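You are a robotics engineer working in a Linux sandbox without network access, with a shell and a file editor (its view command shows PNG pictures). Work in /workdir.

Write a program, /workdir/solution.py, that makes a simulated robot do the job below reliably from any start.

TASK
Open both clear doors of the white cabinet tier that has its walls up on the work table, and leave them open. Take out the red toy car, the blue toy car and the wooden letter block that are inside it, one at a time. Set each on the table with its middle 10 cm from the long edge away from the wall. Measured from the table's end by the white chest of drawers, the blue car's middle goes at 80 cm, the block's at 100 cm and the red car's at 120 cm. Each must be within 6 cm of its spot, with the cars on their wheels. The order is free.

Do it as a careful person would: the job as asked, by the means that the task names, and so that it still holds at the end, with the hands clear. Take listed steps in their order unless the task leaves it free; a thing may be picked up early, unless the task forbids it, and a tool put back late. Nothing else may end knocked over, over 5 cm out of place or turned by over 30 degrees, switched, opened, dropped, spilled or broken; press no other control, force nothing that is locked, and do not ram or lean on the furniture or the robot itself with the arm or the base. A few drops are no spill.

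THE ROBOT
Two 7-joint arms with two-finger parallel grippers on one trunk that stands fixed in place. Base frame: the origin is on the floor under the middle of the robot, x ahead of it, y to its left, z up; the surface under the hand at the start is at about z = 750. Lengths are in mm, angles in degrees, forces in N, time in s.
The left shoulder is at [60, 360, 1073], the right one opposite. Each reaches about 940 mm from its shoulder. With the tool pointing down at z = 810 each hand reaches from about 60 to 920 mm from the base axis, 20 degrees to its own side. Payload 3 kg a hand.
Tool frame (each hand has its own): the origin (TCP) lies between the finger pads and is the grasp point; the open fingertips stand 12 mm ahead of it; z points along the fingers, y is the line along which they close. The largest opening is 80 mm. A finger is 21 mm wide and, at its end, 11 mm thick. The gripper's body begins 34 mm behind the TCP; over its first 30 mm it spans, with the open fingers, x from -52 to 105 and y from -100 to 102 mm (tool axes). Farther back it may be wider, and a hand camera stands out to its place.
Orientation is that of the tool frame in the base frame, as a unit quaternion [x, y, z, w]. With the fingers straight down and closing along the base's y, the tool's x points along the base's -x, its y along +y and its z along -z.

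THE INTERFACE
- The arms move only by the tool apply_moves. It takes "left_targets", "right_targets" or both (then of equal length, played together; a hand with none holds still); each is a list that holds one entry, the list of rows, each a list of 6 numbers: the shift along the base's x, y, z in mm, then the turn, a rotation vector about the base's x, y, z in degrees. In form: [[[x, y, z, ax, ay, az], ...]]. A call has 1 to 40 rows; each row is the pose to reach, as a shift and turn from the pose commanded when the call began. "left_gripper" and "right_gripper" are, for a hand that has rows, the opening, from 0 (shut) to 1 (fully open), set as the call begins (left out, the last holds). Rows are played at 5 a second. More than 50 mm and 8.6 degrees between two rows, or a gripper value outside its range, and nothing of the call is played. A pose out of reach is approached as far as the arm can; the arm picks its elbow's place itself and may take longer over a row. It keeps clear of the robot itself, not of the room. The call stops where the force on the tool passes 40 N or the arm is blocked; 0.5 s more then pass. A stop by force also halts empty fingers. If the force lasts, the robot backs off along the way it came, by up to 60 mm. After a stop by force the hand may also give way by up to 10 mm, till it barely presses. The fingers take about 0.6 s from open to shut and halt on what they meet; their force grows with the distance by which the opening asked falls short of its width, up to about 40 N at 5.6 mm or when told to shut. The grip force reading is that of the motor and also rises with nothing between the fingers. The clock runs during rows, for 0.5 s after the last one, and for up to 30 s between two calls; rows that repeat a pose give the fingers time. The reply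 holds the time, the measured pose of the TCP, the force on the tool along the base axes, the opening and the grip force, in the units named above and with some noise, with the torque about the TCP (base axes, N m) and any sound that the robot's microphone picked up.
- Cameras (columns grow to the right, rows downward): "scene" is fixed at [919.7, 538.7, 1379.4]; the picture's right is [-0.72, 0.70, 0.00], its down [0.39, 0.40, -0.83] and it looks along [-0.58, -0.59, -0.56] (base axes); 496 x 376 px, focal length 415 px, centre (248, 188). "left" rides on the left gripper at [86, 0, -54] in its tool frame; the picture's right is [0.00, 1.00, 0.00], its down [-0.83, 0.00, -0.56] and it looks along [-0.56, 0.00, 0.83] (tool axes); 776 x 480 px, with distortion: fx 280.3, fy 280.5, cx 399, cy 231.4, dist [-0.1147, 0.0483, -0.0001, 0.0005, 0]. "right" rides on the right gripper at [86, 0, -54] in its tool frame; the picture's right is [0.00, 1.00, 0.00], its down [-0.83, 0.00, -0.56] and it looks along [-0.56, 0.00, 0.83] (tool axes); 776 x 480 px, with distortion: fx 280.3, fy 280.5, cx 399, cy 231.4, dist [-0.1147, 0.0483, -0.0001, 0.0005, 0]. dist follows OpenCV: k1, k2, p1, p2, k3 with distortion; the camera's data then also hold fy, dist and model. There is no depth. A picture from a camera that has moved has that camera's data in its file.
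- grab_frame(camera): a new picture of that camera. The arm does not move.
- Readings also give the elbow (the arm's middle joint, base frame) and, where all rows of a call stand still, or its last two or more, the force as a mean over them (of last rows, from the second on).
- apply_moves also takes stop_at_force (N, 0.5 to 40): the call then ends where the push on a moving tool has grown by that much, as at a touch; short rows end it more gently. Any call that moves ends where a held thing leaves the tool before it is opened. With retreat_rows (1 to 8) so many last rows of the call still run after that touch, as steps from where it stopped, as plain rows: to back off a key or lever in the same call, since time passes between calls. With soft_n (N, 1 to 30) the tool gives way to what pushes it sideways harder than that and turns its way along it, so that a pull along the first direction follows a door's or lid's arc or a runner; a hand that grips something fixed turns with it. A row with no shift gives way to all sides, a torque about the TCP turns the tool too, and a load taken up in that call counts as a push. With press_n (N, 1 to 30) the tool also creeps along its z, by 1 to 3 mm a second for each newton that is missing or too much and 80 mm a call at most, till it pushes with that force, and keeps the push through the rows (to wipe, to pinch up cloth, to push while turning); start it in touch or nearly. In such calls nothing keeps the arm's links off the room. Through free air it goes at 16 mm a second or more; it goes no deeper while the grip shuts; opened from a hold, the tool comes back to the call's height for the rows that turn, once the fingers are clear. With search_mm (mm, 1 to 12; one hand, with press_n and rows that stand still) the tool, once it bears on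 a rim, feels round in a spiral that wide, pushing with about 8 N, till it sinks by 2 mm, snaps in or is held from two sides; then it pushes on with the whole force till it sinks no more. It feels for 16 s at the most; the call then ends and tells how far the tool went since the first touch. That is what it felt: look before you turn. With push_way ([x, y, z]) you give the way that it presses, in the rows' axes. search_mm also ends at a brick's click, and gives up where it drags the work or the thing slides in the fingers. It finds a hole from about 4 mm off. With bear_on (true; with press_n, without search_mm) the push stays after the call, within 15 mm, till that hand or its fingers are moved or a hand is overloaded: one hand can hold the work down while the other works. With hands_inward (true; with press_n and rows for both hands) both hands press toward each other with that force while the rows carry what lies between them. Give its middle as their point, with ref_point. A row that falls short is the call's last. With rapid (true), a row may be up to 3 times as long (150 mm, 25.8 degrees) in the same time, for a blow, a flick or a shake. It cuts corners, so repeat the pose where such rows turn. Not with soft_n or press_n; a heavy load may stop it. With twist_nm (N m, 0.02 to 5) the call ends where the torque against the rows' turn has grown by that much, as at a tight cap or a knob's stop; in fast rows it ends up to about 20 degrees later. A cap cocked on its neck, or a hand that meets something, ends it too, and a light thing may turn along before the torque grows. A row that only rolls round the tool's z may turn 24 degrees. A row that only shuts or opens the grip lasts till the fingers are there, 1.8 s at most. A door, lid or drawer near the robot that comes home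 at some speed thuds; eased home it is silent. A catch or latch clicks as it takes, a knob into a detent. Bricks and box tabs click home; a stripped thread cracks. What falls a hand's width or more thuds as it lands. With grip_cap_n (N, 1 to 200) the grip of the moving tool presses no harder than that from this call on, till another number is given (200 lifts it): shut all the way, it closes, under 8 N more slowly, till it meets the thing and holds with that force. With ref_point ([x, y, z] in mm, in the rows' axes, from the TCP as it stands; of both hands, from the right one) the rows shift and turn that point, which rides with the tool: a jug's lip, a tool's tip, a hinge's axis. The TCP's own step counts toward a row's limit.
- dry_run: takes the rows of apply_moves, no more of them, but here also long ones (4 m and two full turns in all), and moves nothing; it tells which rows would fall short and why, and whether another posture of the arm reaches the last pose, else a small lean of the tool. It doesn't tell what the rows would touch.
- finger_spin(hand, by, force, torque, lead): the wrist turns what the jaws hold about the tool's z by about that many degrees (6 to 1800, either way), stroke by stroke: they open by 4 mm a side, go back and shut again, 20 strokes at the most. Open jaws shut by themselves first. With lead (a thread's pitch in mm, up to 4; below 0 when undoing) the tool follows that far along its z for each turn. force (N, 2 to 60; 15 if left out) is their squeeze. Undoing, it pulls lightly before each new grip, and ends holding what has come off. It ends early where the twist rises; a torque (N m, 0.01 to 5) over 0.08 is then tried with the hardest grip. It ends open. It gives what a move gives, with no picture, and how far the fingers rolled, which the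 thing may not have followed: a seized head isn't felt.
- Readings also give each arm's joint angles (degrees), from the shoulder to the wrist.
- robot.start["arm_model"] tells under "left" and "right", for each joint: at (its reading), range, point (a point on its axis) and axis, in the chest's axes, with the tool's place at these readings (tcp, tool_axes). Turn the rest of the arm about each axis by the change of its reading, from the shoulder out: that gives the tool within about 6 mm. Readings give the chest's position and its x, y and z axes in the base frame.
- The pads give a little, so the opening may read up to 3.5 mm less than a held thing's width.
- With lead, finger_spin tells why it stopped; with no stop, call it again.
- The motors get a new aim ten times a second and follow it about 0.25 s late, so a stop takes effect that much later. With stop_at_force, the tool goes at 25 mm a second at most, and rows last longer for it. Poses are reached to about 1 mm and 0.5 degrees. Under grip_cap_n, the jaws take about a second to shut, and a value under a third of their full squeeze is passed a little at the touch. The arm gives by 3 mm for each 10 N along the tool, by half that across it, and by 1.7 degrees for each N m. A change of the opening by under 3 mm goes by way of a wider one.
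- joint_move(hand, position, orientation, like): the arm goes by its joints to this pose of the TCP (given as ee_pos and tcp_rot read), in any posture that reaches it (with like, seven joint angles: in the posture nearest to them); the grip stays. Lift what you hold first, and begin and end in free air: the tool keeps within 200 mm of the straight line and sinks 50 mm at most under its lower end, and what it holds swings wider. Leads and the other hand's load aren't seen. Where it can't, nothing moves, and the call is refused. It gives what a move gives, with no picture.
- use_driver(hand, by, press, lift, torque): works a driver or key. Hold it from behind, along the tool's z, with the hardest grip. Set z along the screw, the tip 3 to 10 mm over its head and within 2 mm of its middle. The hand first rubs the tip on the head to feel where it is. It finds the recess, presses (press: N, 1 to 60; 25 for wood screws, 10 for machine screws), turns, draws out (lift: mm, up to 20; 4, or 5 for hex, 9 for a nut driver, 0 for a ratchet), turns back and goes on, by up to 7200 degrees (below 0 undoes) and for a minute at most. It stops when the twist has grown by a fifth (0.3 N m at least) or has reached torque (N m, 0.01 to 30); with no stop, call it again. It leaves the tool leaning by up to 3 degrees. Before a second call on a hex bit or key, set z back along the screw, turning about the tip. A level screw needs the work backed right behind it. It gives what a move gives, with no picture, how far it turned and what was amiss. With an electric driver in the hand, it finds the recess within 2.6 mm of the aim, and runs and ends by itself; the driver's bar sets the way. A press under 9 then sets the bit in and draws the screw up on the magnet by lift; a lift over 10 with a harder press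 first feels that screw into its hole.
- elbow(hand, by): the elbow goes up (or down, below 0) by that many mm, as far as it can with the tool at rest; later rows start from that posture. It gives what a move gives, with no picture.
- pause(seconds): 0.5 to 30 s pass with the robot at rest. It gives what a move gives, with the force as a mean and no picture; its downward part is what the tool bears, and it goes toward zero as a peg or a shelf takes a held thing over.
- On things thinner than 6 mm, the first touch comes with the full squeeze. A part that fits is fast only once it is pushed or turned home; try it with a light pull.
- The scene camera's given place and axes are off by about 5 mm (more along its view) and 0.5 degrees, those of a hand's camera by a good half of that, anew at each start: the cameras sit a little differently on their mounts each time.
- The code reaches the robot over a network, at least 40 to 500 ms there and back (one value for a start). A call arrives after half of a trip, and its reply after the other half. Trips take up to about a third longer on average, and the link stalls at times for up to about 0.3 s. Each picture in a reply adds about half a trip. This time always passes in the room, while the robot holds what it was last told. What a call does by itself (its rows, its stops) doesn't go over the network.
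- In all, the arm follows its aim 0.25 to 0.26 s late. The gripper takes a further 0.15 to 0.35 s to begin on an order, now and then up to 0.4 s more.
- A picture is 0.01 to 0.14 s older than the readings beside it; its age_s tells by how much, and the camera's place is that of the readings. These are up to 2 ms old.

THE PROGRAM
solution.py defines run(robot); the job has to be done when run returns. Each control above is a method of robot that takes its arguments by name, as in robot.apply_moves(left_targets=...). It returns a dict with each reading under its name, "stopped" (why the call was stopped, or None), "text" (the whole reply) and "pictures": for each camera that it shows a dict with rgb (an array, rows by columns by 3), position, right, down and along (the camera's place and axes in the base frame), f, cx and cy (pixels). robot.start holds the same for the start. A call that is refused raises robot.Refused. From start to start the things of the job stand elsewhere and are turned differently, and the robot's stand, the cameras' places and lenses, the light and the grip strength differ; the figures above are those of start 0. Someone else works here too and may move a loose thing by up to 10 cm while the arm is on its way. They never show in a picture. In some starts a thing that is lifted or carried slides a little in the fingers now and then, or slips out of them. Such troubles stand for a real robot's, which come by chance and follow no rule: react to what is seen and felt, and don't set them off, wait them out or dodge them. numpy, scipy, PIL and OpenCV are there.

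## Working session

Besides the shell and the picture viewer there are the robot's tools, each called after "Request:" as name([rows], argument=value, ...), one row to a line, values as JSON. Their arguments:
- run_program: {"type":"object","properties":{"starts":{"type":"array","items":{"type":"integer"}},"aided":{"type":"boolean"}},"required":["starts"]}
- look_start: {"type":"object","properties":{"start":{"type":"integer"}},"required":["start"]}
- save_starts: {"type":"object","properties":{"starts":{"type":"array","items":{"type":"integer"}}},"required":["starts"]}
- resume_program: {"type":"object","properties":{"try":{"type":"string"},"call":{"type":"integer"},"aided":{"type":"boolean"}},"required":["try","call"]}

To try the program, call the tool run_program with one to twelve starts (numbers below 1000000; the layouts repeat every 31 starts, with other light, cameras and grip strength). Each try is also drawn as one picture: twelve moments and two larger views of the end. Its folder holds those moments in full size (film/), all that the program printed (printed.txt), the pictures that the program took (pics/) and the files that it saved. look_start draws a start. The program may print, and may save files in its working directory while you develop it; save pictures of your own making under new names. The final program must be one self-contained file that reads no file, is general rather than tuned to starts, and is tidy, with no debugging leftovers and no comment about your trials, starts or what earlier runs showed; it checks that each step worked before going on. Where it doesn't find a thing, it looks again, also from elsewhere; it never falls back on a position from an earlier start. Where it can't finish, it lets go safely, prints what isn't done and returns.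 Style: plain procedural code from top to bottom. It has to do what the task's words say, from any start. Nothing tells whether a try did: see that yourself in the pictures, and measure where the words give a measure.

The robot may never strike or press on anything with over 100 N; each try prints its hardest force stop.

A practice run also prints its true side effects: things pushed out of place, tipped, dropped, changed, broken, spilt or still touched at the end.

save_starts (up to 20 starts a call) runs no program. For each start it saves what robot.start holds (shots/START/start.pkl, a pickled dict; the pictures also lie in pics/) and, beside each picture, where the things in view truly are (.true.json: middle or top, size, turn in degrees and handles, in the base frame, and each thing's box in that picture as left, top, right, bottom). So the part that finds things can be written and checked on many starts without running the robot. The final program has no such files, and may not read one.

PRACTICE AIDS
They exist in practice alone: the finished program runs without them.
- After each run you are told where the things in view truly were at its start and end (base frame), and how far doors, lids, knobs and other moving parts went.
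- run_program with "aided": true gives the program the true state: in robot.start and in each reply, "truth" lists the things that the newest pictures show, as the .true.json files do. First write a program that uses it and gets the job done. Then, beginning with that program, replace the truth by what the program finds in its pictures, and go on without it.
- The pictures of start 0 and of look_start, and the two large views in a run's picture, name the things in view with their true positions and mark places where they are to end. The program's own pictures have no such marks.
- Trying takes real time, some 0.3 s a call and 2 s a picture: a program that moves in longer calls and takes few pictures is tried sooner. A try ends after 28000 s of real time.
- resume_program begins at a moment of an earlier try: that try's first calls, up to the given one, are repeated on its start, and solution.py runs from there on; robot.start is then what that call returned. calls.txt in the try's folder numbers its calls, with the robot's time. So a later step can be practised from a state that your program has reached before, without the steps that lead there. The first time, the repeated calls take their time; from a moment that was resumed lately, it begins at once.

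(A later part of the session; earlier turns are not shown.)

```bash
cd /workdir; cat src/c_move.py src/d_plan.py
```

```text
# ---------------------------------------------------------------- moving

def measured_pose(job, hand):
    yaw, roll, pitch = Rotation.from_quat(job["readings"][hand + "_tcp_rot"]).as_euler("ZXY", degrees=True)
    near = job["aim"][hand][3] if hand in job["aim"] else 0.0
    return np.array([*job["readings"][hand + "_ee_pos"], near + wrap(yaw - near), roll, wrap(pitch - 180)])


def take_reply(job, hand, reply, aim):
    """Keeps the readings and the pose that the next rows will count from."""
    job["readings"].update(reply)
    job["aim"][hand] = np.array(aim, float)
    reached = measured_pose(job, hand)
    if reply["stopped"] or np.linalg.norm(reached[:3] - job["aim"][hand][:3]) > 4:
        job["aim"][hand] = reached


def move(job, hand, waypoints, step=45, opening=None, **options):
    """Moves the hand straight through the waypoints. Gives the reason if it was stopped."""
    poses = between(job["aim"][hand], waypoints, step, 8)
    if opening is not None:
        options[hand + "_gripper"] = opening / 80
    while poses:
        start = job["aim"][hand]
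        count = 1
        while count < min(len(poses), 40) and np.abs(poses[count][3:] - start[3:]).sum() < 170:
            count += 1
        part, poses = np.array(poses[:count]), poses[count:]
        turns = (tool_rotation(part) * tool_rotation(start).inv()).as_rotvec(degrees=True)
        options[hand + "_targets"] = [np.hstack([part[:, :3] - start[:3], turns]).tolist()]
        reply = job["robot"].apply_moves(**options)
        take_reply(job, hand, reply, part[-1])
        if reply["stopped"]:
            return reply["stopped"]
    return None


def set_grip(job, hand, opening, force=200):
    """Opens or shuts the fingers with the hand at rest. Gives the opening that they end at."""
    move(job, hand, [job["aim"][hand]], opening=opening, grip_cap_n=force)
    return job["readings"][hand + "_width"]


def shifted(pose, by):
    return np.asarray(pose, float) + [*by, 0, 0, 0]


def rise(job, hand):
    """Lifts the hand straight up over everything; over the tier, where the arm is stretched, it also comes nearer."""
    for _ in range(3):
        pose = job["aim"][hand]
        if pose[2] < TRAVEL_Z - 20:
            nearer = max(0, pose[0] - 700) if pose[2] > CARRY_Z - 10 else 0
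            move(job, hand, [shifted(pose, (-nearer, 0, TRAVEL_Z - pose[2]))])
        if job["aim"][hand][2] > CARRY_Z:
            return
        take_reply(job, hand, job["robot"].elbow(hand=hand, by=100), job["aim"][hand])
    raise GiveUp(f"the {hand} hand can't rise")


def travel(job, hand, pose, joints=None):
    """Takes an empty hand to a pose high over everything, into a posture with the elbow up."""
    pose = np.array(pose, float)
    rise(job, hand)
    if joints is None:
        joints = elbow_up(job, hand, pose[None])[0]
    try:
        reply = job["robot"].joint_move(hand=hand, position=pose[:3].tolist(),
                                        orientation=tool_rotation(pose).as_quat().tolist(), like=joints.tolist())
        take_reply(job, hand, reply, pose)
    except job["robot"].Refused:
        move(job, hand, [pose])


def park(job, hand):
    pose = np.array([400, SIDE[hand] * 500, 1100, 0, 0, 0], float)
    if np.abs(job["aim"][hand] - pose).max() > 10:
        travel(job, hand, pose)


def take_turn(job, hand):
    """Gets the other hand out of this one's way."""
    park(job, "left" if hand == "right" else "right")


# ---------------------------------------------------------------- planning

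def in_tier(job, points):
    local = to_local(job["tier"], points)
    return (local[..., 0] > 0) & (local[..., 0] < 402) & (np.abs(local[..., 1]) < 235)


def spot_of(job, name):
    return to_base(job["table"], (*SPOTS[name], TABLE_Z))


def on_side(toy):
    return toy["roll"] % 180 != 0


def grip_width(name, toy):
    return 36.0 if name == "block" else 52.0 if on_side(toy) else 38.0


def toy_roll(toy, yaw):
    """The toy's roll as a hand with this yaw counts it."""
    return toy["roll"] if abs(wrap(yaw - toy["place"][2])) < 90 else -toy["roll"]


def backed_off(pose, by):
    return shifted(pose, -by * tool_rotation(pose).as_matrix()[:, 2])


def grasp_pose(name, toy, yaw, lean, pitch):
    """The pose that closes on the toy's middle; lean is the roll beyond the one that fits its faces."""
    roll = wrap(toy_roll(toy, yaw), 90) + lean
    least, top, half = (21, 36, 18) if name == "block" else (36, 58, 28) if on_side(toy) else (33, 62, 28)
    slant = np.arccos(np.cos(np.radians(lean)) * np.cos(np.radians(pitch)))
    under_palm = top + half * np.tan(slant) - 32 / np.cos(slant)
    over_floor = 16 + np.sin(np.radians(np.abs([roll, pitch]))) @ (50, 10)
    middle = to_base(toy["place"], (0, -8.5 * np.sin(np.radians(toy["roll"])), 0))
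    return np.array([middle[0], middle[1], toy["floor"] + max(least, under_palm, over_floor), yaw, roll, pitch])


def way_in(job, grasp, early):
    """Four poses: high enough to travel, hovering over the walls, just above the toy, and round it.
    The first two already have the share early of the grasp's lean."""
    above = backed_off(grasp, 65)
    depth, across, _ = to_local(job["tier"], above[:3])
    if in_tier(job, grasp[:3]):
        depth, across = np.clip(depth, 135, 160), np.clip(across, -110, 110)
    elif abs(across) < HINGE_Y - depth:
        depth = min(depth, -130)
    ready, hover = to_base(job["tier"], [(min(depth, 50), across, TRAVEL_Z), (depth, across, CARRY_Z)])
    angles = grasp[3:] * (1, early, early)
    return np.array([[*ready, *angles], [*hover, *angles], above, grasp])


def way_out(job, start, release, depth, lift):
    """Seven poses: the start, clear of the tier, low over the table, over the place, on it, off it, and high again."""
    over, off = shifted(release, (0, 0, lift)), backed_off(release, 65)
    start_depth, across, _ = to_local(job["tier"], start[:3])
    clear = np.array([*to_base(job["tier"], (min(depth, start_depth), across, start[2])), *(start[3:] + over[3:]) / 2])
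    low = (2 * clear + over) / 3
    low[2:] = over[2:]
    return np.array([start, clear, low, over, release, off, shifted(off, (0, 0, TRAVEL_Z - off[2]))])


def safety(gap, spare):
    """Nothing for a path with room to spare, less the tighter it is, and minus infinity if it won't do."""
    tightness = 0.1 * np.maximum(24 - gap, 0) ** 2 + 0.12 * np.maximum(16 - spare, 0) ** 2
    return np.where((gap > 2) & (spare > 2), -tightness, -np.inf)


def release_poses(job, name, grasp):
    """Where the toy can be let go, each with a cost: on its spot, or on free table, where the other hand can
    take over. A car that isn't on its wheels is let go rolled so far that it tips toward them."""
    toy = job["toys"][name]
    roll = toy_roll(toy, grasp[3])
    rolls = [0] if roll == 0 else [-57 * np.sign(roll)] if on_side(toy) else [45, -45]
    places = [(spot_of(job, name), 45, 0)] if roll == 0 else []
    if roll != 0 or toy["floor"] > TABLE_Z:
        places += [(to_base(job["tier"], (-170, across, TABLE_Z)), 90, 10) for across in (-100, 0, 100)]
    balls = np.array(HAND_BALLS, float)
    for (place, yaw_step, cost), new_roll in itertools.product(places, rolls):
        yaws = job["table"][2] + np.arange(-270, 271, yaw_step)
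        for yaw in yaws[np.abs(yaws - grasp[3]) < 190]:
            release = np.array([*place, yaw, new_roll, grasp[5]])
            lowest = np.min(tool_rotation(release).apply(balls[:, :3])[:, 2] - balls[:, 3])
            release[2] += max(grasp[2] - toy["floor"], 7 - lowest)
            askew = abs(wrap(yaw - job["table"][2] - 90, 90 if name == "block" else 180)) > 1
            yield release, cost + 0.02 * abs(yaw - grasp[3]) + 3 * askew


def plan_release(job, name, plan):
    """The best way out for a way in, and its merit. A toy from the table is carried low if it can be."""
    hand, (_, hover, above, grasp) = plan["hand"], plan["in"]
    routes = [(hover, -130, 35, 0), (hover, -190, 90, 2)]
    if job["toys"][name]["floor"] == TABLE_Z:
        routes = [(above, -130, 35, 0), (above, -130, 75, 1), (hover, -130, 35, 6), (hover, -190, 90, 8)]
    ways = list(itertools.product(release_poses(job, name, grasp), routes))
    paths = np.array([way_out(job, start, release, depth, lift) for (release, _), (start, depth, lift, _) in ways])
    held = [(0, 0, 0, 26)] if name == "block" else [(x, 0, 0, 34) for x in (-40, 0, 40)]
    joints = solve_joints(job, hand, np.tile(plan["joints"], (len(paths), 1)), paths[:, 0], 8)[0]
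    gap, spare = try_paths(job, hand, joints, paths, HAND_BALLS + held, obstacles(job, but=name))
    merits = safety(gap, spare) - [release[1] + route[3] for release, route in ways]
    return paths[merits.argmax()], merits.max()


def grasp_options(job, name, variants):
    """The ways in that reach the toy and touch nothing, best first.
    Variants are rows of skew, lean, pitch, the elbow's swing and the early share of the lean."""
    toy = job["toys"][name]
    opening = min(80.0, grip_width(name, toy) + 32)
    period = 90 if name == "block" else 180
    options = []
    for hand, side in SIDE.items():
        yaws = [yaw for yaw in wrap(toy["place"][2], period) + np.arange(-360, 361, period) if -230 < side * yaw < 125]
        choices = np.array([(yaw, *variant) for yaw in yaws for variant in variants])
        paths = np.array([way_in(job, grasp_pose(name, toy, yaw + skew, lean, pitch), early)
                          for yaw, skew, lean, pitch, _, early in choices])
        joints = elbow_up(job, hand, paths[:, 0], choices[:, 4])
        gap, spare = try_paths(job, hand, joints, paths, HAND_BALLS + finger_balls(opening), obstacles(job, but=name))
        merits = safety(gap, spare) - np.abs(choices) @ [0.005, 0.4, 0.4, 0.1, 0.02, 0]
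        options += [{"hand": hand, "joints": joints[i], "in": paths[i], "opening": opening, "gap": gap[i], "merit": merits[i]}
                    for i in np.flatnonzero(np.isfinite(merits))]
    return sorted(options, key=lambda option: -option["merit"])


def plan_fetch(job, name):
    """The hand, posture, way in and way out that keep clearest with the least lean, or None.
    Plain grasps are tried first, then more and more slanted ones."""
    plain = list(itertools.product([0], (-10, 0, 10), range(-30, 31, 10), (0, 50, -50), [1]))
    scatter = np.random.default_rng(0).uniform((-1, -1, -1, -90, 0), (1, 1, 1, 90, 1), (3, 700, 5))
    best, best_merit = None, -np.inf
    for variants in [plain, *scatter * [[(8, 22, 30, 1, 1)], [(14, 32, 40, 1, 1)], [(20, 40, 48, 1, 1)]]]:
        for plan in grasp_options(job, name, variants)[:15]:
            if plan["merit"] > best_merit:
                plan["out"], merit = plan_release(job, name, plan)
                if plan["merit"] + merit > best_merit:
                    best, best_merit = plan, plan["merit"] + merit
        if best_merit > -32:
            break
    return best
```

```bash
cd /workdir; cat src/e_see.py
```

```text
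# ---------------------------------------------------------------- seeing

def ramp(values, low, high):
    return np.clip((values - low) / (high - low), 0, 1)


def project(picture, points):
    axes = np.array([picture["right"], picture["down"], picture["along"]])
    rays = (np.asarray(points, float) - picture["position"]) @ axes.T
    flat = rays[..., :2] / np.maximum(rays[..., 2:], 1)
    square = np.minimum(flat[..., :1] ** 2 + flat[..., 1:] ** 2, 6)
    k1, k2, _, _, k3 = picture["dist"]
    flat *= 1 + square * (k1 + square * (k2 + square * k3))
    return np.clip(flat * [picture["f"], picture["fy"]] + [picture["cx"], picture["cy"]], -3000, 3000)


def sample(picture, shade, points):
    """A map's values where the picture shows these points; NaN where it doesn't."""
    pixels = project(picture, points)
    return map_coordinates(picture[shade], [pixels[..., 1], pixels[..., 0]], order=1, cval=np.nan)


def fill_hull(canvas, pixels, value):
    cv2.fillConvexPoly(canvas, cv2.convexHull(np.round(pixels * 16).astype(np.int32)), value, shift=4)


def add_maps(picture, pose, opening):
    """Adds a map for each material to a hand's picture. The fingers serve as the grey and are blanked."""
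    turn = tool_rotation(pose)
    hidden = np.zeros(picture["rgb"].shape[:2], np.uint8)
    hidden[int(project(picture, pose[:3] + turn.apply((30, 0, -30)))[1]):] = 1
    grey = []
    for side in (1, -1):
        finger = [(x, side * (opening / 2 + out), z) for x in (-13, 13)
                  for out, z in ((-3, 14), (15, 14), (36, -20), (36, -34), (-3, -34))]
        fill_hull(hidden, project(picture, pose[:3] + turn.apply(finger)), 1)
        grey += [(10, side * (opening / 2 + out), z) for out in (10, 13, 16) for z in (-22, -19, -16)]
    logs = np.log(cv2.GaussianBlur(picture["rgb"].astype(np.float32), (0, 0), 0.8) + 8)
    columns, rows = project(picture, pose[:3] + turn.apply(grey)).astype(int).T
    tints = logs[..., :2] - logs[..., 1:]
    tints -= np.clip(np.median(tints[rows, columns], axis=0), -0.12, 0.12)
    tints[hidden > 0] = np.nan
    red_green, green_blue = tints[..., 0], tints[..., 1]
    picture["brown"] = ramp(red_green + green_blue, 0.05, 0.55)
    picture["white"] = 1 - ramp(np.abs(red_green) + np.abs(green_blue), 0.05, 0.4)
    picture["red car"] = np.minimum(red_green - green_blue, red_green)
    picture["blue car"] = -red_green - green_blue
    picture["wood"] = ramp(red_green + green_blue, 0.08, 0.32) * ramp(green_blue - red_green, 0.45, 0.3)
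    picture["warm"] = ramp(red_green + green_blue, 0.04, 0.18)
    unlettered = cv2.morphologyEx(logs[..., 1], cv2.MORPH_CLOSE, np.ones((7, 7)))
    picture["pale"] = 2 * picture["warm"] * (unlettered - np.median(unlettered[picture["wood"] > 0.5]))


def edge_steps(picture, shade, places, edges, gaps):
    """For each place and edge: by how much the shade is higher just inside the edge than just outside.
    Edges run anticlockwise as (start, end, foot, top); one that faces the camera shows at its foot."""
    cos, sin = np.cos(np.radians(places[:, 2:])), np.sin(np.radians(places[:, 2:]))
    steps = []
    for start, end, foot, top in edges:
        run = np.subtract(end, start)
        count = 6 + int(np.hypot(*run) / 25)
        out = np.r_[-np.resize(gaps, count), np.resize(gaps, count)]
        x, y = (np.tile(np.linspace(start, end, count), (2, 1)) + np.outer(out, (run[1], -run[0])) / np.hypot(*run)).T
        points = np.stack([places[:, :1] + cos * x - sin * y, places[:, 1:2] + sin * x + cos * y, 0 * cos * x], axis=2)
        facing = np.sum((picture["position"] - points[:, 0]) * (points[:, count] - points[:, 0]), axis=1) > 0
        points[..., 2] = np.where(facing[:, None], foot - out, np.resize(top, 2 * count) + out)
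        inner, outer = np.split(sample(picture, shade, points), 2, axis=1)
        step = np.clip(inner - outer, -1, 1)
        steps.append(np.nansum(step, axis=1) / np.maximum(np.isfinite(step).sum(axis=1), 0.6 * count))
    return np.array(steps).T


def fit_outline(picture, shade, edges, near, reach, step, gaps=(2, 4, 6), allowed=None):
    """The place, within reach of near, at which the edges show best, and how well (1 at most)."""
    place, reach, step = np.array(near, float), np.array(reach, float), np.array(step, float)
    while True:
        grid = np.stack(np.meshgrid(*[np.arange(-r, r + s / 2, s) for r, s in zip(reach, step)]), -1).reshape(-1, 3) + place
        if allowed is not None:
            grid = grid[allowed(grid)]
        if len(grid) == 0:
            return place, 0.0
        steps = edge_steps(picture, shade, grid, edges, np.maximum(gaps, step[0]))
        scores = (steps.mean(axis=1) + steps.min(axis=1)) / 2
        if step[0] < 1.5:
            return grid[scores > scores.max() - 0.01].mean(axis=0), scores.max()
        place = grid[scores.argmax()]
        reach, step = 2 * step, step / 2


def see_table(picture):
    """The table's front corner by the chest of drawers, or None."""
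    edges = [((0, 450), (0, 15), TABLE_Z, TABLE_Z), ((15, 0), (230, 0), TABLE_Z, TABLE_Z)]
    place, match = fit_outline(picture, "brown", edges, (220, -1000, 0), (160, 240, 12), (16, 16, 3))
    return place if match > 0.35 else None


def see_tier(picture, near, reach):
    """The place of the tier, from the foot and the upright ends of its white tray's front, or None."""
    heights = np.linspace(760, 782, 6)
    edges = [((-11, 220), (-11, 0), TABLE_Z, 788), ((-11, 0), (-11, -220), TABLE_Z, 788),
             ((-9, -240), (-8, -240), 770, heights), ((-8, 240), (-9, 240), 770, heights)]
    place, match = fit_outline(picture, "white", edges, (near[0], near[1], 0), (reach, reach, 20), (10, 10, 2.5))
    return place if match > FAIR_MATCH else None


def in_work_area(job, points):
    """Which points lie in the tier or on the table before it."""
    depth, across, _ = np.moveaxis(to_local(job["tier"], points), -1, 0)
    on_table = to_local(job["table"], points)[..., 0] > 0
    return on_table & ((depth < 0) & (np.abs(across) < 650) | (depth < 400) & (np.abs(across) < 330))


def car_parts(roll):
    """The car's convex parts (body, cabin, left and right wheels) and windows as points over its middle."""
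    around = np.linspace(0, 2 * np.pi, 12, endpoint=False)
    circle = np.c_[np.cos(around), np.sin(around)]
    sections = [(CAR_BODY, (-19, 19)), (CAR_CABIN, (-19, 19))]
    sections += [(16.5 * circle + (axle, 16.5), (20.5 * side, 31 * side)) for side in (1, -1) for axle in (-37.5, 37.5)]
    sections += [((20, 10.5) * circle + (-8, 46), (19 * side,)) for side in (1, -1)]
    turn = Rotation.from_euler("x", roll, degrees=True)
    parts = [turn.apply([(along, across, up - 31) for along, up in outline for across in faces]) for outline, faces in sections]
    return [part - (0, 0, np.vstack(parts)[:, 2].min()) for part in parts]


def draw_car(picture, parts, place, floor, corner, shape):
    """The car as the picture would show it, in a window of it: 1 is paint, 2 a wheel, 3 the car's window."""
    points = to_base(place, np.vstack(parts)) + (0, 0, floor)
    outlines = np.split(project(picture, points) - corner, np.cumsum([len(part) for part in parts[:-1]]))
    left, right = points[-24], points[-12]
    seen_from = (picture["position"] - (left + right) / 2) @ (left - right) / 38
    order = ([(4, 2), (5, 2), (0, 1), (1, 1), (6, 3), (2, 2), (3, 2)] if seen_from > 19 else
             [(2, 2), (3, 2), (0, 1), (1, 1), (7, 3), (4, 2), (5, 2)] if seen_from < -19 else
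             [(2, 2), (3, 2), (4, 2), (5, 2), (0, 1), (1, 1)])
    canvas = np.zeros(shape, np.uint8)
    for part, value in order:
        fill_hull(canvas, outlines[part], value)
    return canvas


def car_patch(job, picture, name):
    """The middle of the largest patch of the car's paint in the work area, or None."""
    x, y = np.meshgrid(np.arange(100, 1150, 4.0), np.arange(-800, 800, 4.0))
    points = np.stack([x, y, np.full_like(x, 792)], axis=2)
    painted = (sample(picture, name, points) > 0.17) & in_work_area(job, points)
    painted = cv2.morphologyEx(painted.astype(np.uint8), cv2.MORPH_OPEN, np.ones((3, 3)))
    count, labels, stats, _ = cv2.connectedComponentsWithStats(cv2.dilate(painted, np.ones((5, 5))))
    if count == 1 or stats[1:, 4].max() < 200:
        return None
    return points[(labels == 1 + stats[1:, 4].argmax()) & (painted > 0)].mean(axis=0)


def see_car(job, picture, name):
    """The car as its outline matches the picture best, of all the ways it can lie, or None."""
    middle = car_patch(job, picture, name)
    if middle is None:
        return None
    floor = TIER_FLOOR_Z if in_tier(job, middle) else TABLE_Z
    box = project(picture, middle + list(itertools.product((-85, 85), (-85, 85), (-35, 30))))
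    low, high = np.clip([box.min(axis=0), box.max(axis=0)], 0, picture[name].shape[::-1]).astype(int)
    paint, wood = (picture[shade][low[1]:high[1], low[0]:high[0]] for shade in (name, "wood"))
    paint = ramp(paint / np.median(paint[paint > 0.17]), 0.15, 0.5)
    wheel = (2 * wood - 1) * (1 - paint) * (floor > TABLE_Z) - paint / 2
    gains = np.nan_to_num([2 * paint - 1, wheel, paint / 2]) / np.nansum(paint)

    def misfit(place, parts):
        canvas = draw_car(picture, parts, place, floor, low, paint.shape)
        return -sum(gain[canvas == value].sum() for value, gain in enumerate(gains, 1))

    fits, before = [], job["toys"].get(name)
    for roll in CAR_ROLLS:
        parts = car_parts(roll)
        yaw = min(range(0, 360, 15), key=lambda yaw: misfit((*middle[:2], yaw), parts))
        for start in np.array([[*middle[:2], yaw], [*middle[:2], yaw + 180]]):
            simplex = start + np.vstack([np.zeros(3), 10 * np.eye(3)])
            fit = minimize(misfit, start, (parts,), "Nelder-Mead", options={"initial_simplex": simplex, "xatol": 0.7, "fatol": 0.01})
            in_view = np.isfinite(sample(picture, name, to_base(fit.x, np.vstack(parts[:2])) + (0, 0, floor))).mean()
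            as_before = before is not None and before["roll"] == roll and distance(before["place"], fit.x) < 25
            fits.append({"place": fit.x, "roll": roll, "floor": floor,
                         "match": (0.07 * as_before - fit.fun) * min(1, in_view / 0.8)})
    return max(fits, key=lambda fit: fit["match"])


def see_block(job, picture):
    """The block as it matches the picture best: by its outline in the tier, by its pale top on the table."""
    corners = np.array([(-18, -18), (18, -18), (18, 18), (-18, 18)])
    fits = []
    for floor, shade, foot in ((TIER_FLOOR_Z, "wood", TIER_FLOOR_Z), (TABLE_Z, "pale", TABLE_Z + 36)):
        def allowed(places):
            tops = places * (1, 1, 0) + (0, 0, floor + 36)
            free = in_work_area(job, tops) & (in_tier(job, tops) == (floor > TABLE_Z)) & (sample(picture, "warm", tops) > 0.5)
            for car in (toy for name, toy in job["toys"].items() if name != "block"):
                free &= np.any(np.abs(to_local(car["place"], tops)[:, :2]) > (62, 31), axis=1)
            return free

        edges = [(0.85 * start + 0.15 * end, 0.15 * start + 0.85 * end, foot, floor + 36)
                 for start, end in zip(corners, np.roll(corners, -1, axis=0))]
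        place, match = fit_outline(picture, shade, edges, (*job["tier"][:2], 0), (450, 450, 37.5), (5, 5, 15), (2.5,), allowed)
        fits.append({"place": place, "roll": 0, "floor": floor, "match": match})
    return max(fits, key=lambda fit: fit["match"])


def see_toy(job, picture, name):
    """The toy's place, roll and floor and how well they match the picture, or None if it doesn't show."""
    toy = see_block(job, picture) if name == "block" else see_car(job, picture, name)
    return toy if toy is not None and toy["match"] > FAIR_MATCH else None


def look(job, hand):
    picture = job["robot"].grab_frame(camera=hand)["pictures"][hand]
    add_maps(picture, measured_pose(job, hand), job["readings"][hand + "_width"])
    return picture
```

```bash
cd /workdir; cat src/f_job.py; cat src/dev_log.py
```

```text
# ---------------------------------------------------------------- finding

def view_from(job, hand, pose):
    take_turn(job, hand)
    travel(job, hand, pose)
    return look(job, hand)


def tier_pose(job, depth, across, z, yaw=0, roll=0, pitch=0):
    """A pose given in the tier's axes."""
    return np.array([*to_base(job["tier"], (depth, across, z)), job["tier"][2] + yaw, roll, pitch])


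def find_table(job):
    for x, y, yaw in ((380, -620, -80), (300, -720, -90), (420, -520, -100)):
        job["table"] = see_table(view_from(job, "right", (x, y, 1100, yaw, 0, -10)))
        if job["table"] is not None:
            return
    raise GiveUp("the table's corner wasn't found")


def find_tier(job, hand):
    """Looks for the tier from close by where it was last seen, and from farther back if it isn't there."""
    for x, y in ((430, 0), (330, 100), (330, -100), (520, 0)):
        if job["tier"] is not None:
            place = see_tier(view_from(job, hand, tier_pose(job, -70, 0, TRAVEL_Z)), job["tier"], 120)
            if place is not None:
                job["tier"] = place
                return
        job["tier"] = see_tier(view_from(job, hand, (x, y, 1090, 0, 0, 0)), (600, 0), 220)
    if job["tier"] is None:
        raise GiveUp("the tier wasn't found")


def find_toys(job, hand, names):
    """Looks over the tier and the table, from more and more places, till the named toys are seen well."""
    find_tier(job, hand)
    other = "left" if hand == "right" else "right"
    views = [(hand, tier_pose(job, 100, SIDE[hand] * 30, TRAVEL_Z)),
             (hand, (*to_base(job["table"], (150, 1000 + SIDE[hand] * 30, TRAVEL_Z)), job["table"][2], 0, 8))]
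    for eye in (hand, other):
        side = SIDE[eye]
        views += [(eye, tier_pose(job, -190, side * 300, TRAVEL_Z)), (eye, tier_pose(job, -130, side * 200, TRAVEL_Z, -side * 90)),
                  (eye, tier_pose(job, 150, side * 120, TRAVEL_Z, -side * 90)), (eye, tier_pose(job, 130, side * 290, TRAVEL_Z))]
    matches = dict.fromkeys(SPOTS, 0.0)
    for eye, pose in views:
        picture = view_from(job, eye, pose)
        for name in SPOTS:
            toy = see_toy(job, picture, name)
            if toy is not None and toy["match"] > max(matches[name], 0 if name in names else GOOD_MATCH):
                job["toys"][name], matches[name] = toy, toy["match"]
        if all(matches[name] > GOOD_MATCH for name in names):
            break
    for name in names:
        if matches[name] == 0:
            job["toys"].pop(name, None)


# ---------------------------------------------------------------- the doors

def push_ajar(job, hand):
    """Reaches over the top bar with one finger and pushes the door off its magnet from inside."""
    side = SIDE[hand]

    def fingertip_at(depth, z):
        return tier_pose(job, depth - 20, side * 140, z + 37, -side * 90, -side * 45)

    travel(job, hand, tier_pose(job, 5, side * 140, TRAVEL_Z + 10, -side * 90))
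    move(job, hand, [fingertip_at(25, 1000)], opening=80)
    if not move(job, hand, [fingertip_at(25, 927)], stop_at_force=6):
        for _ in range(3):
            move(job, hand, [fingertip_at(-30, 927)], step=3, stop_at_force=3.5)
            if distance(job["aim"][hand], fingertip_at(-30, 927)) < 18:
                break
        move(job, hand, [fingertip_at(25, 927)], step=20)
    move(job, hand, [fingertip_at(25, 1010)])


def door_pose(job, hand, angle, z):
    """The pose with a finger on each side of the door when it is open by this angle."""
    side, turn = SIDE[hand], np.radians(angle)
    return tier_pose(job, -150 * np.sin(turn), side * (HINGE_Y - 150 * np.cos(turn)), z, side * (90 - angle))


def feels_door(job, hand):
    """Pinches lightly, and leaves the fingers loose round what they found."""
    thickness = set_grip(job, hand, 0, force=8)
    set_grip(job, hand, 16)
    return 1.5 < thickness < 9


def swing_open(job, hand, angle):
    """Takes the door's top edge loosely between the fingers and leads it round. Tells if it got there."""
    travel(job, hand, door_pose(job, hand, angle, TRAVEL_Z))
    move(job, hand, [door_pose(job, hand, angle, 995)], opening=44)
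    held = not move(job, hand, [door_pose(job, hand, angle, 945)], stop_at_force=6) and feels_door(job, hand)
    if held:
        arc = [door_pose(job, hand, turn, 945) for turn in np.linspace(angle, DOOR_OPEN, 25)[1:]]
        held = not move(job, hand, arc) and feels_door(job, hand)
    set_grip(job, hand, 44)
    rise(job, hand)
    set_grip(job, hand, 80)
    return held


def open_door(job, hand):
    for angles in ([DOOR_AJAR], [DOOR_AJAR, 33, 47], np.arange(DOOR_AJAR, DOOR_OPEN, 14)):
        find_tier(job, hand)
        push_ajar(job, hand)
        for angle in angles:
            if swing_open(job, hand, angle):
                job["open"].append(hand)
                return
    raise GiveUp(f"the {hand} door didn't open")


# ---------------------------------------------------------------- the toys

def in_place(job, name):
    toy = job["toys"].get(name)
    return toy is not None and toy["roll"] == 0 and distance(toy["place"], spot_of(job, name)) < 30


def holds(job, hand):
    return job["holding"] == hand and 25 < job["readings"][hand + "_width"] < 68


def let_go(job, hand, lowest):
    """Lowers what the hand holds till it rests on something, then opens and backs off."""
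    down = shifted(job["aim"][hand], (0, 0, lowest - job["aim"][hand][2]))
    move(job, hand, [down], step=4, stop_at_force=5)
    set_grip(job, hand, 80)
    job["holding"] = None
    move(job, hand, [backed_off(job["aim"][hand], 65)], step=15)


def still_there(job, hand, name, within):
    """Looks at the toy again and keeps what shows. Tells if it lies as it did, or gives None if it doesn't show."""
    before, toy = job["toys"][name], see_toy(job, look(job, hand), name)
    if toy is None:
        return None
    job["toys"][name] = toy
    turned = abs(wrap(toy["place"][2] - before["place"][2], 90 if name == "block" else 180))
    return bool(distance(toy["place"], before["place"]) < within and turned < (25 if name == "block" else 10)
                and toy_roll(toy, before["place"][2]) % 360 == before["roll"] % 360)


def pick_up(job, name, plan):
    """Goes in to the toy, looking twice on the way, and lifts it. Tells if it is in the hand."""
    hand, (ready, hover, above, grasp) = plan["hand"], plan["in"]
    planned = job["toys"][name]["place"]
    take_turn(job, hand)
    travel(job, hand, ready, plan["joints"])
    move(job, hand, [hover], opening=plan["opening"])
    if not still_there(job, hand, name, 18):
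        return False
    above = shifted(above, (job["toys"][name]["place"] - planned) * (1, 1, 0))
    if move(job, hand, [above], stop_at_force=8) is None and still_there(job, hand, name, 12) is not False:
        grasp = shifted(grasp, (job["toys"][name]["place"] - planned) * (1, 1, 0))
        move(job, hand, [grasp], stop_at_force=6)
        if job["aim"][hand][2] < grasp[2] + 7:
            job["holding"] = hand
            set_grip(job, hand, 0)
        if not holds(job, hand):
            set_grip(job, hand, plan["opening"])
            job["holding"] = None
        move(job, hand, [above], step=20)
    if holds(job, hand):
        move(job, hand, [plan["out"][0]], step=30)
    if not holds(job, hand):
        move(job, hand, [hover], step=30)
    return holds(job, hand)


def set_down(job, name, plan):
    """Carries the toy out and lets it go. Tells if it was then seen where it was left."""
    hand, (start, clear, low, over, release, _, _) = plan["hand"], plan["out"]
    upright = job["toys"][name]["roll"] == 0
    stopped = move(job, hand, [clear, low, over], step=35)
    if not holds(job, hand):
        if job["aim"][hand][2] < CARRY_Z - 10:
            move(job, hand, [clear, start, plan["in"][1]])
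        return False
    let_go(job, hand, release[2] - 25 if upright or stopped else release[2])
    del job["toys"][name]
    toy = see_toy(job, look(job, hand), name) if upright else None
    if toy is not None:
        job["toys"][name] = toy
    rise(job, hand)
    return toy is not None


def bring(job, name):
    """Fetches one toy to its spot, finding it anew whenever it has moved, slipped or been tipped."""
    for _ in range(8):
        if name not in job["toys"] or in_place(job, name):
            return
        plan = plan_fetch(job, name)
        if plan is None:
            return
        done = pick_up(job, name, plan) and set_down(job, name, plan)
        job["holding"] = None
        if not done:
            rise(job, plan["hand"])
            set_grip(job, plan["hand"], 80)
            find_toys(job, plan["hand"], [name])


# ---------------------------------------------------------------- the job

def run(robot):
    job = {"robot": robot, "readings": dict(robot.start), "arms": robot.start["arm_model"], "aim": {},
           "table": None, "tier": None, "toys": {}, "open": [], "holding": None}
    for hand in SIDE:
        job["aim"][hand] = measured_pose(job, hand)
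    try:
        find_table(job)
        for hand in ("right", "left"):
            open_door(job, hand)
        find_toys(job, "left", SPOTS)
        for _ in range(3):
            for name in SPOTS:
                bring(job, name)
            find_toys(job, "left", SPOTS)
            if all(in_place(job, name) for name in SPOTS):
                break
    except (GiveUp, robot.Refused) as reason:
        print("Stopped:", reason)
    for hand in SIDE:
        try:
            if holds(job, hand):
                let_go(job, hand, TABLE_Z + 15)
            park(job, hand)
        except (GiveUp, robot.Refused) as reason:
            print("Stopped:", reason)
    undone = [f"the {hand} door isn't open" for hand in SIDE if hand not in job["open"]]
    undone += [f"the {name} isn't on its spot" for name in SPOTS if not in_place(job, name)]
    print("Not done: " + "; ".join(undone) if undone else "Done: both doors are open and the three toys are on their spots.")

import pickle,time
LOG=[]; OUT=open('dev.txt','w')
def say(*a): print(*a,file=OUT,flush=True)
np.set_printoptions(precision=1,suppress=True,linewidth=200)
class Spy:
    def __init__(s,robot): s.r=robot; s.start=robot.start; s.Refused=robot.Refused; s.last=dict(robot.start); s.truth=robot.start.get('truth'); s.n=0
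    def __getattr__(s,name):
        def call(**kw):
            try: r=getattr(s.r,name)(**kw)
            except s.Refused as e:
                say('  REFUSED',name,e); raise
            s.truth=r.get('truth'); s.n+=1
            if name=='grab_frame':
                p=dict(r['pictures'][kw['camera']]); p['truth']=r.get('truth'); p['cam']=kw['camera']; p['tag']=str(s.n)
                p['state']={k:v for k,v in s.last.items() if k.startswith(('left_','right_','time'))}
                LOG.append(p)
                say(s.n,'PIC',len(LOG)-1,*([[(t['name'][:3],*map(int,t['centre']),t['yaw'],t['tilt']) for t in r['truth'] if t['name'] in('toy car','letter block')],[t['centre'][:2] for t in r['truth'] if t['name']=='base tier door frame'],[t['now'] for t in r['truth'] if t['name'] in('base tier left door','base tier right door')]] if r.get('truth') else []))
            elif 'time_s' in r:
                s.last.update(r)
                h=kw.get('hand') or ('left' if 'left_targets' in kw else 'right')
                std=('left_','right_','chest','time_s','left joints','right joints')
                say(s.n,'%5.1f'%r['time_s'],name[0],h[0],np.round(r[h+'_ee_pos']).astype(int),'F',np.round(r[h+'_ft_force']).astype(int),'w',r[h+'_width'],'J',np.round(r[h+'_joint angles']).astype(int),*[l[:130] for l in r['text'].split('\n') if not l.startswith(std)])
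            return r
        return call
def traced(f,show):
    def g(*a,**k):
        t=time.process_time(); r=f(*a,**k); say('    >',f.__name__,show(a,r),'%.1fs'%(time.process_time()-t)); return r
    return g
see_table=traced(see_table,lambda a,r:r); see_tier=traced(see_tier,lambda a,r:r)
see_car=traced(see_car,lambda a,r:r and (a[2],r['place'],r['roll'],round(float(r['match']),2)))
see_block=traced(see_block,lambda a,r:r and (r['place'],r['floor'],round(float(r['match']),2)))
def predict(job,r):
    J=r['joints'][None]; out=[]
    for path in (r['in'],np.vstack([r['in'][3:],r['in'][2:3],r['out'][:5]])):
        for p in between(path[0],path[1:],30,25): J=solve_joints(job,r['hand'],J,p[None],3)[0]
        out.append(J[0].round())
    return out
plan_fetch=traced(plan_fetch,lambda a,r:r and (a[1],r['hand'],r['in'][3],round(float(r['gap'])),r['joints'].round(),r['out'][4],'pred',*predict(a[0],r)))
_run=run
def run(robot):
    try: _run(Spy(robot))
    finally: pickle.dump(LOG,open('log.pkl','wb'))
```

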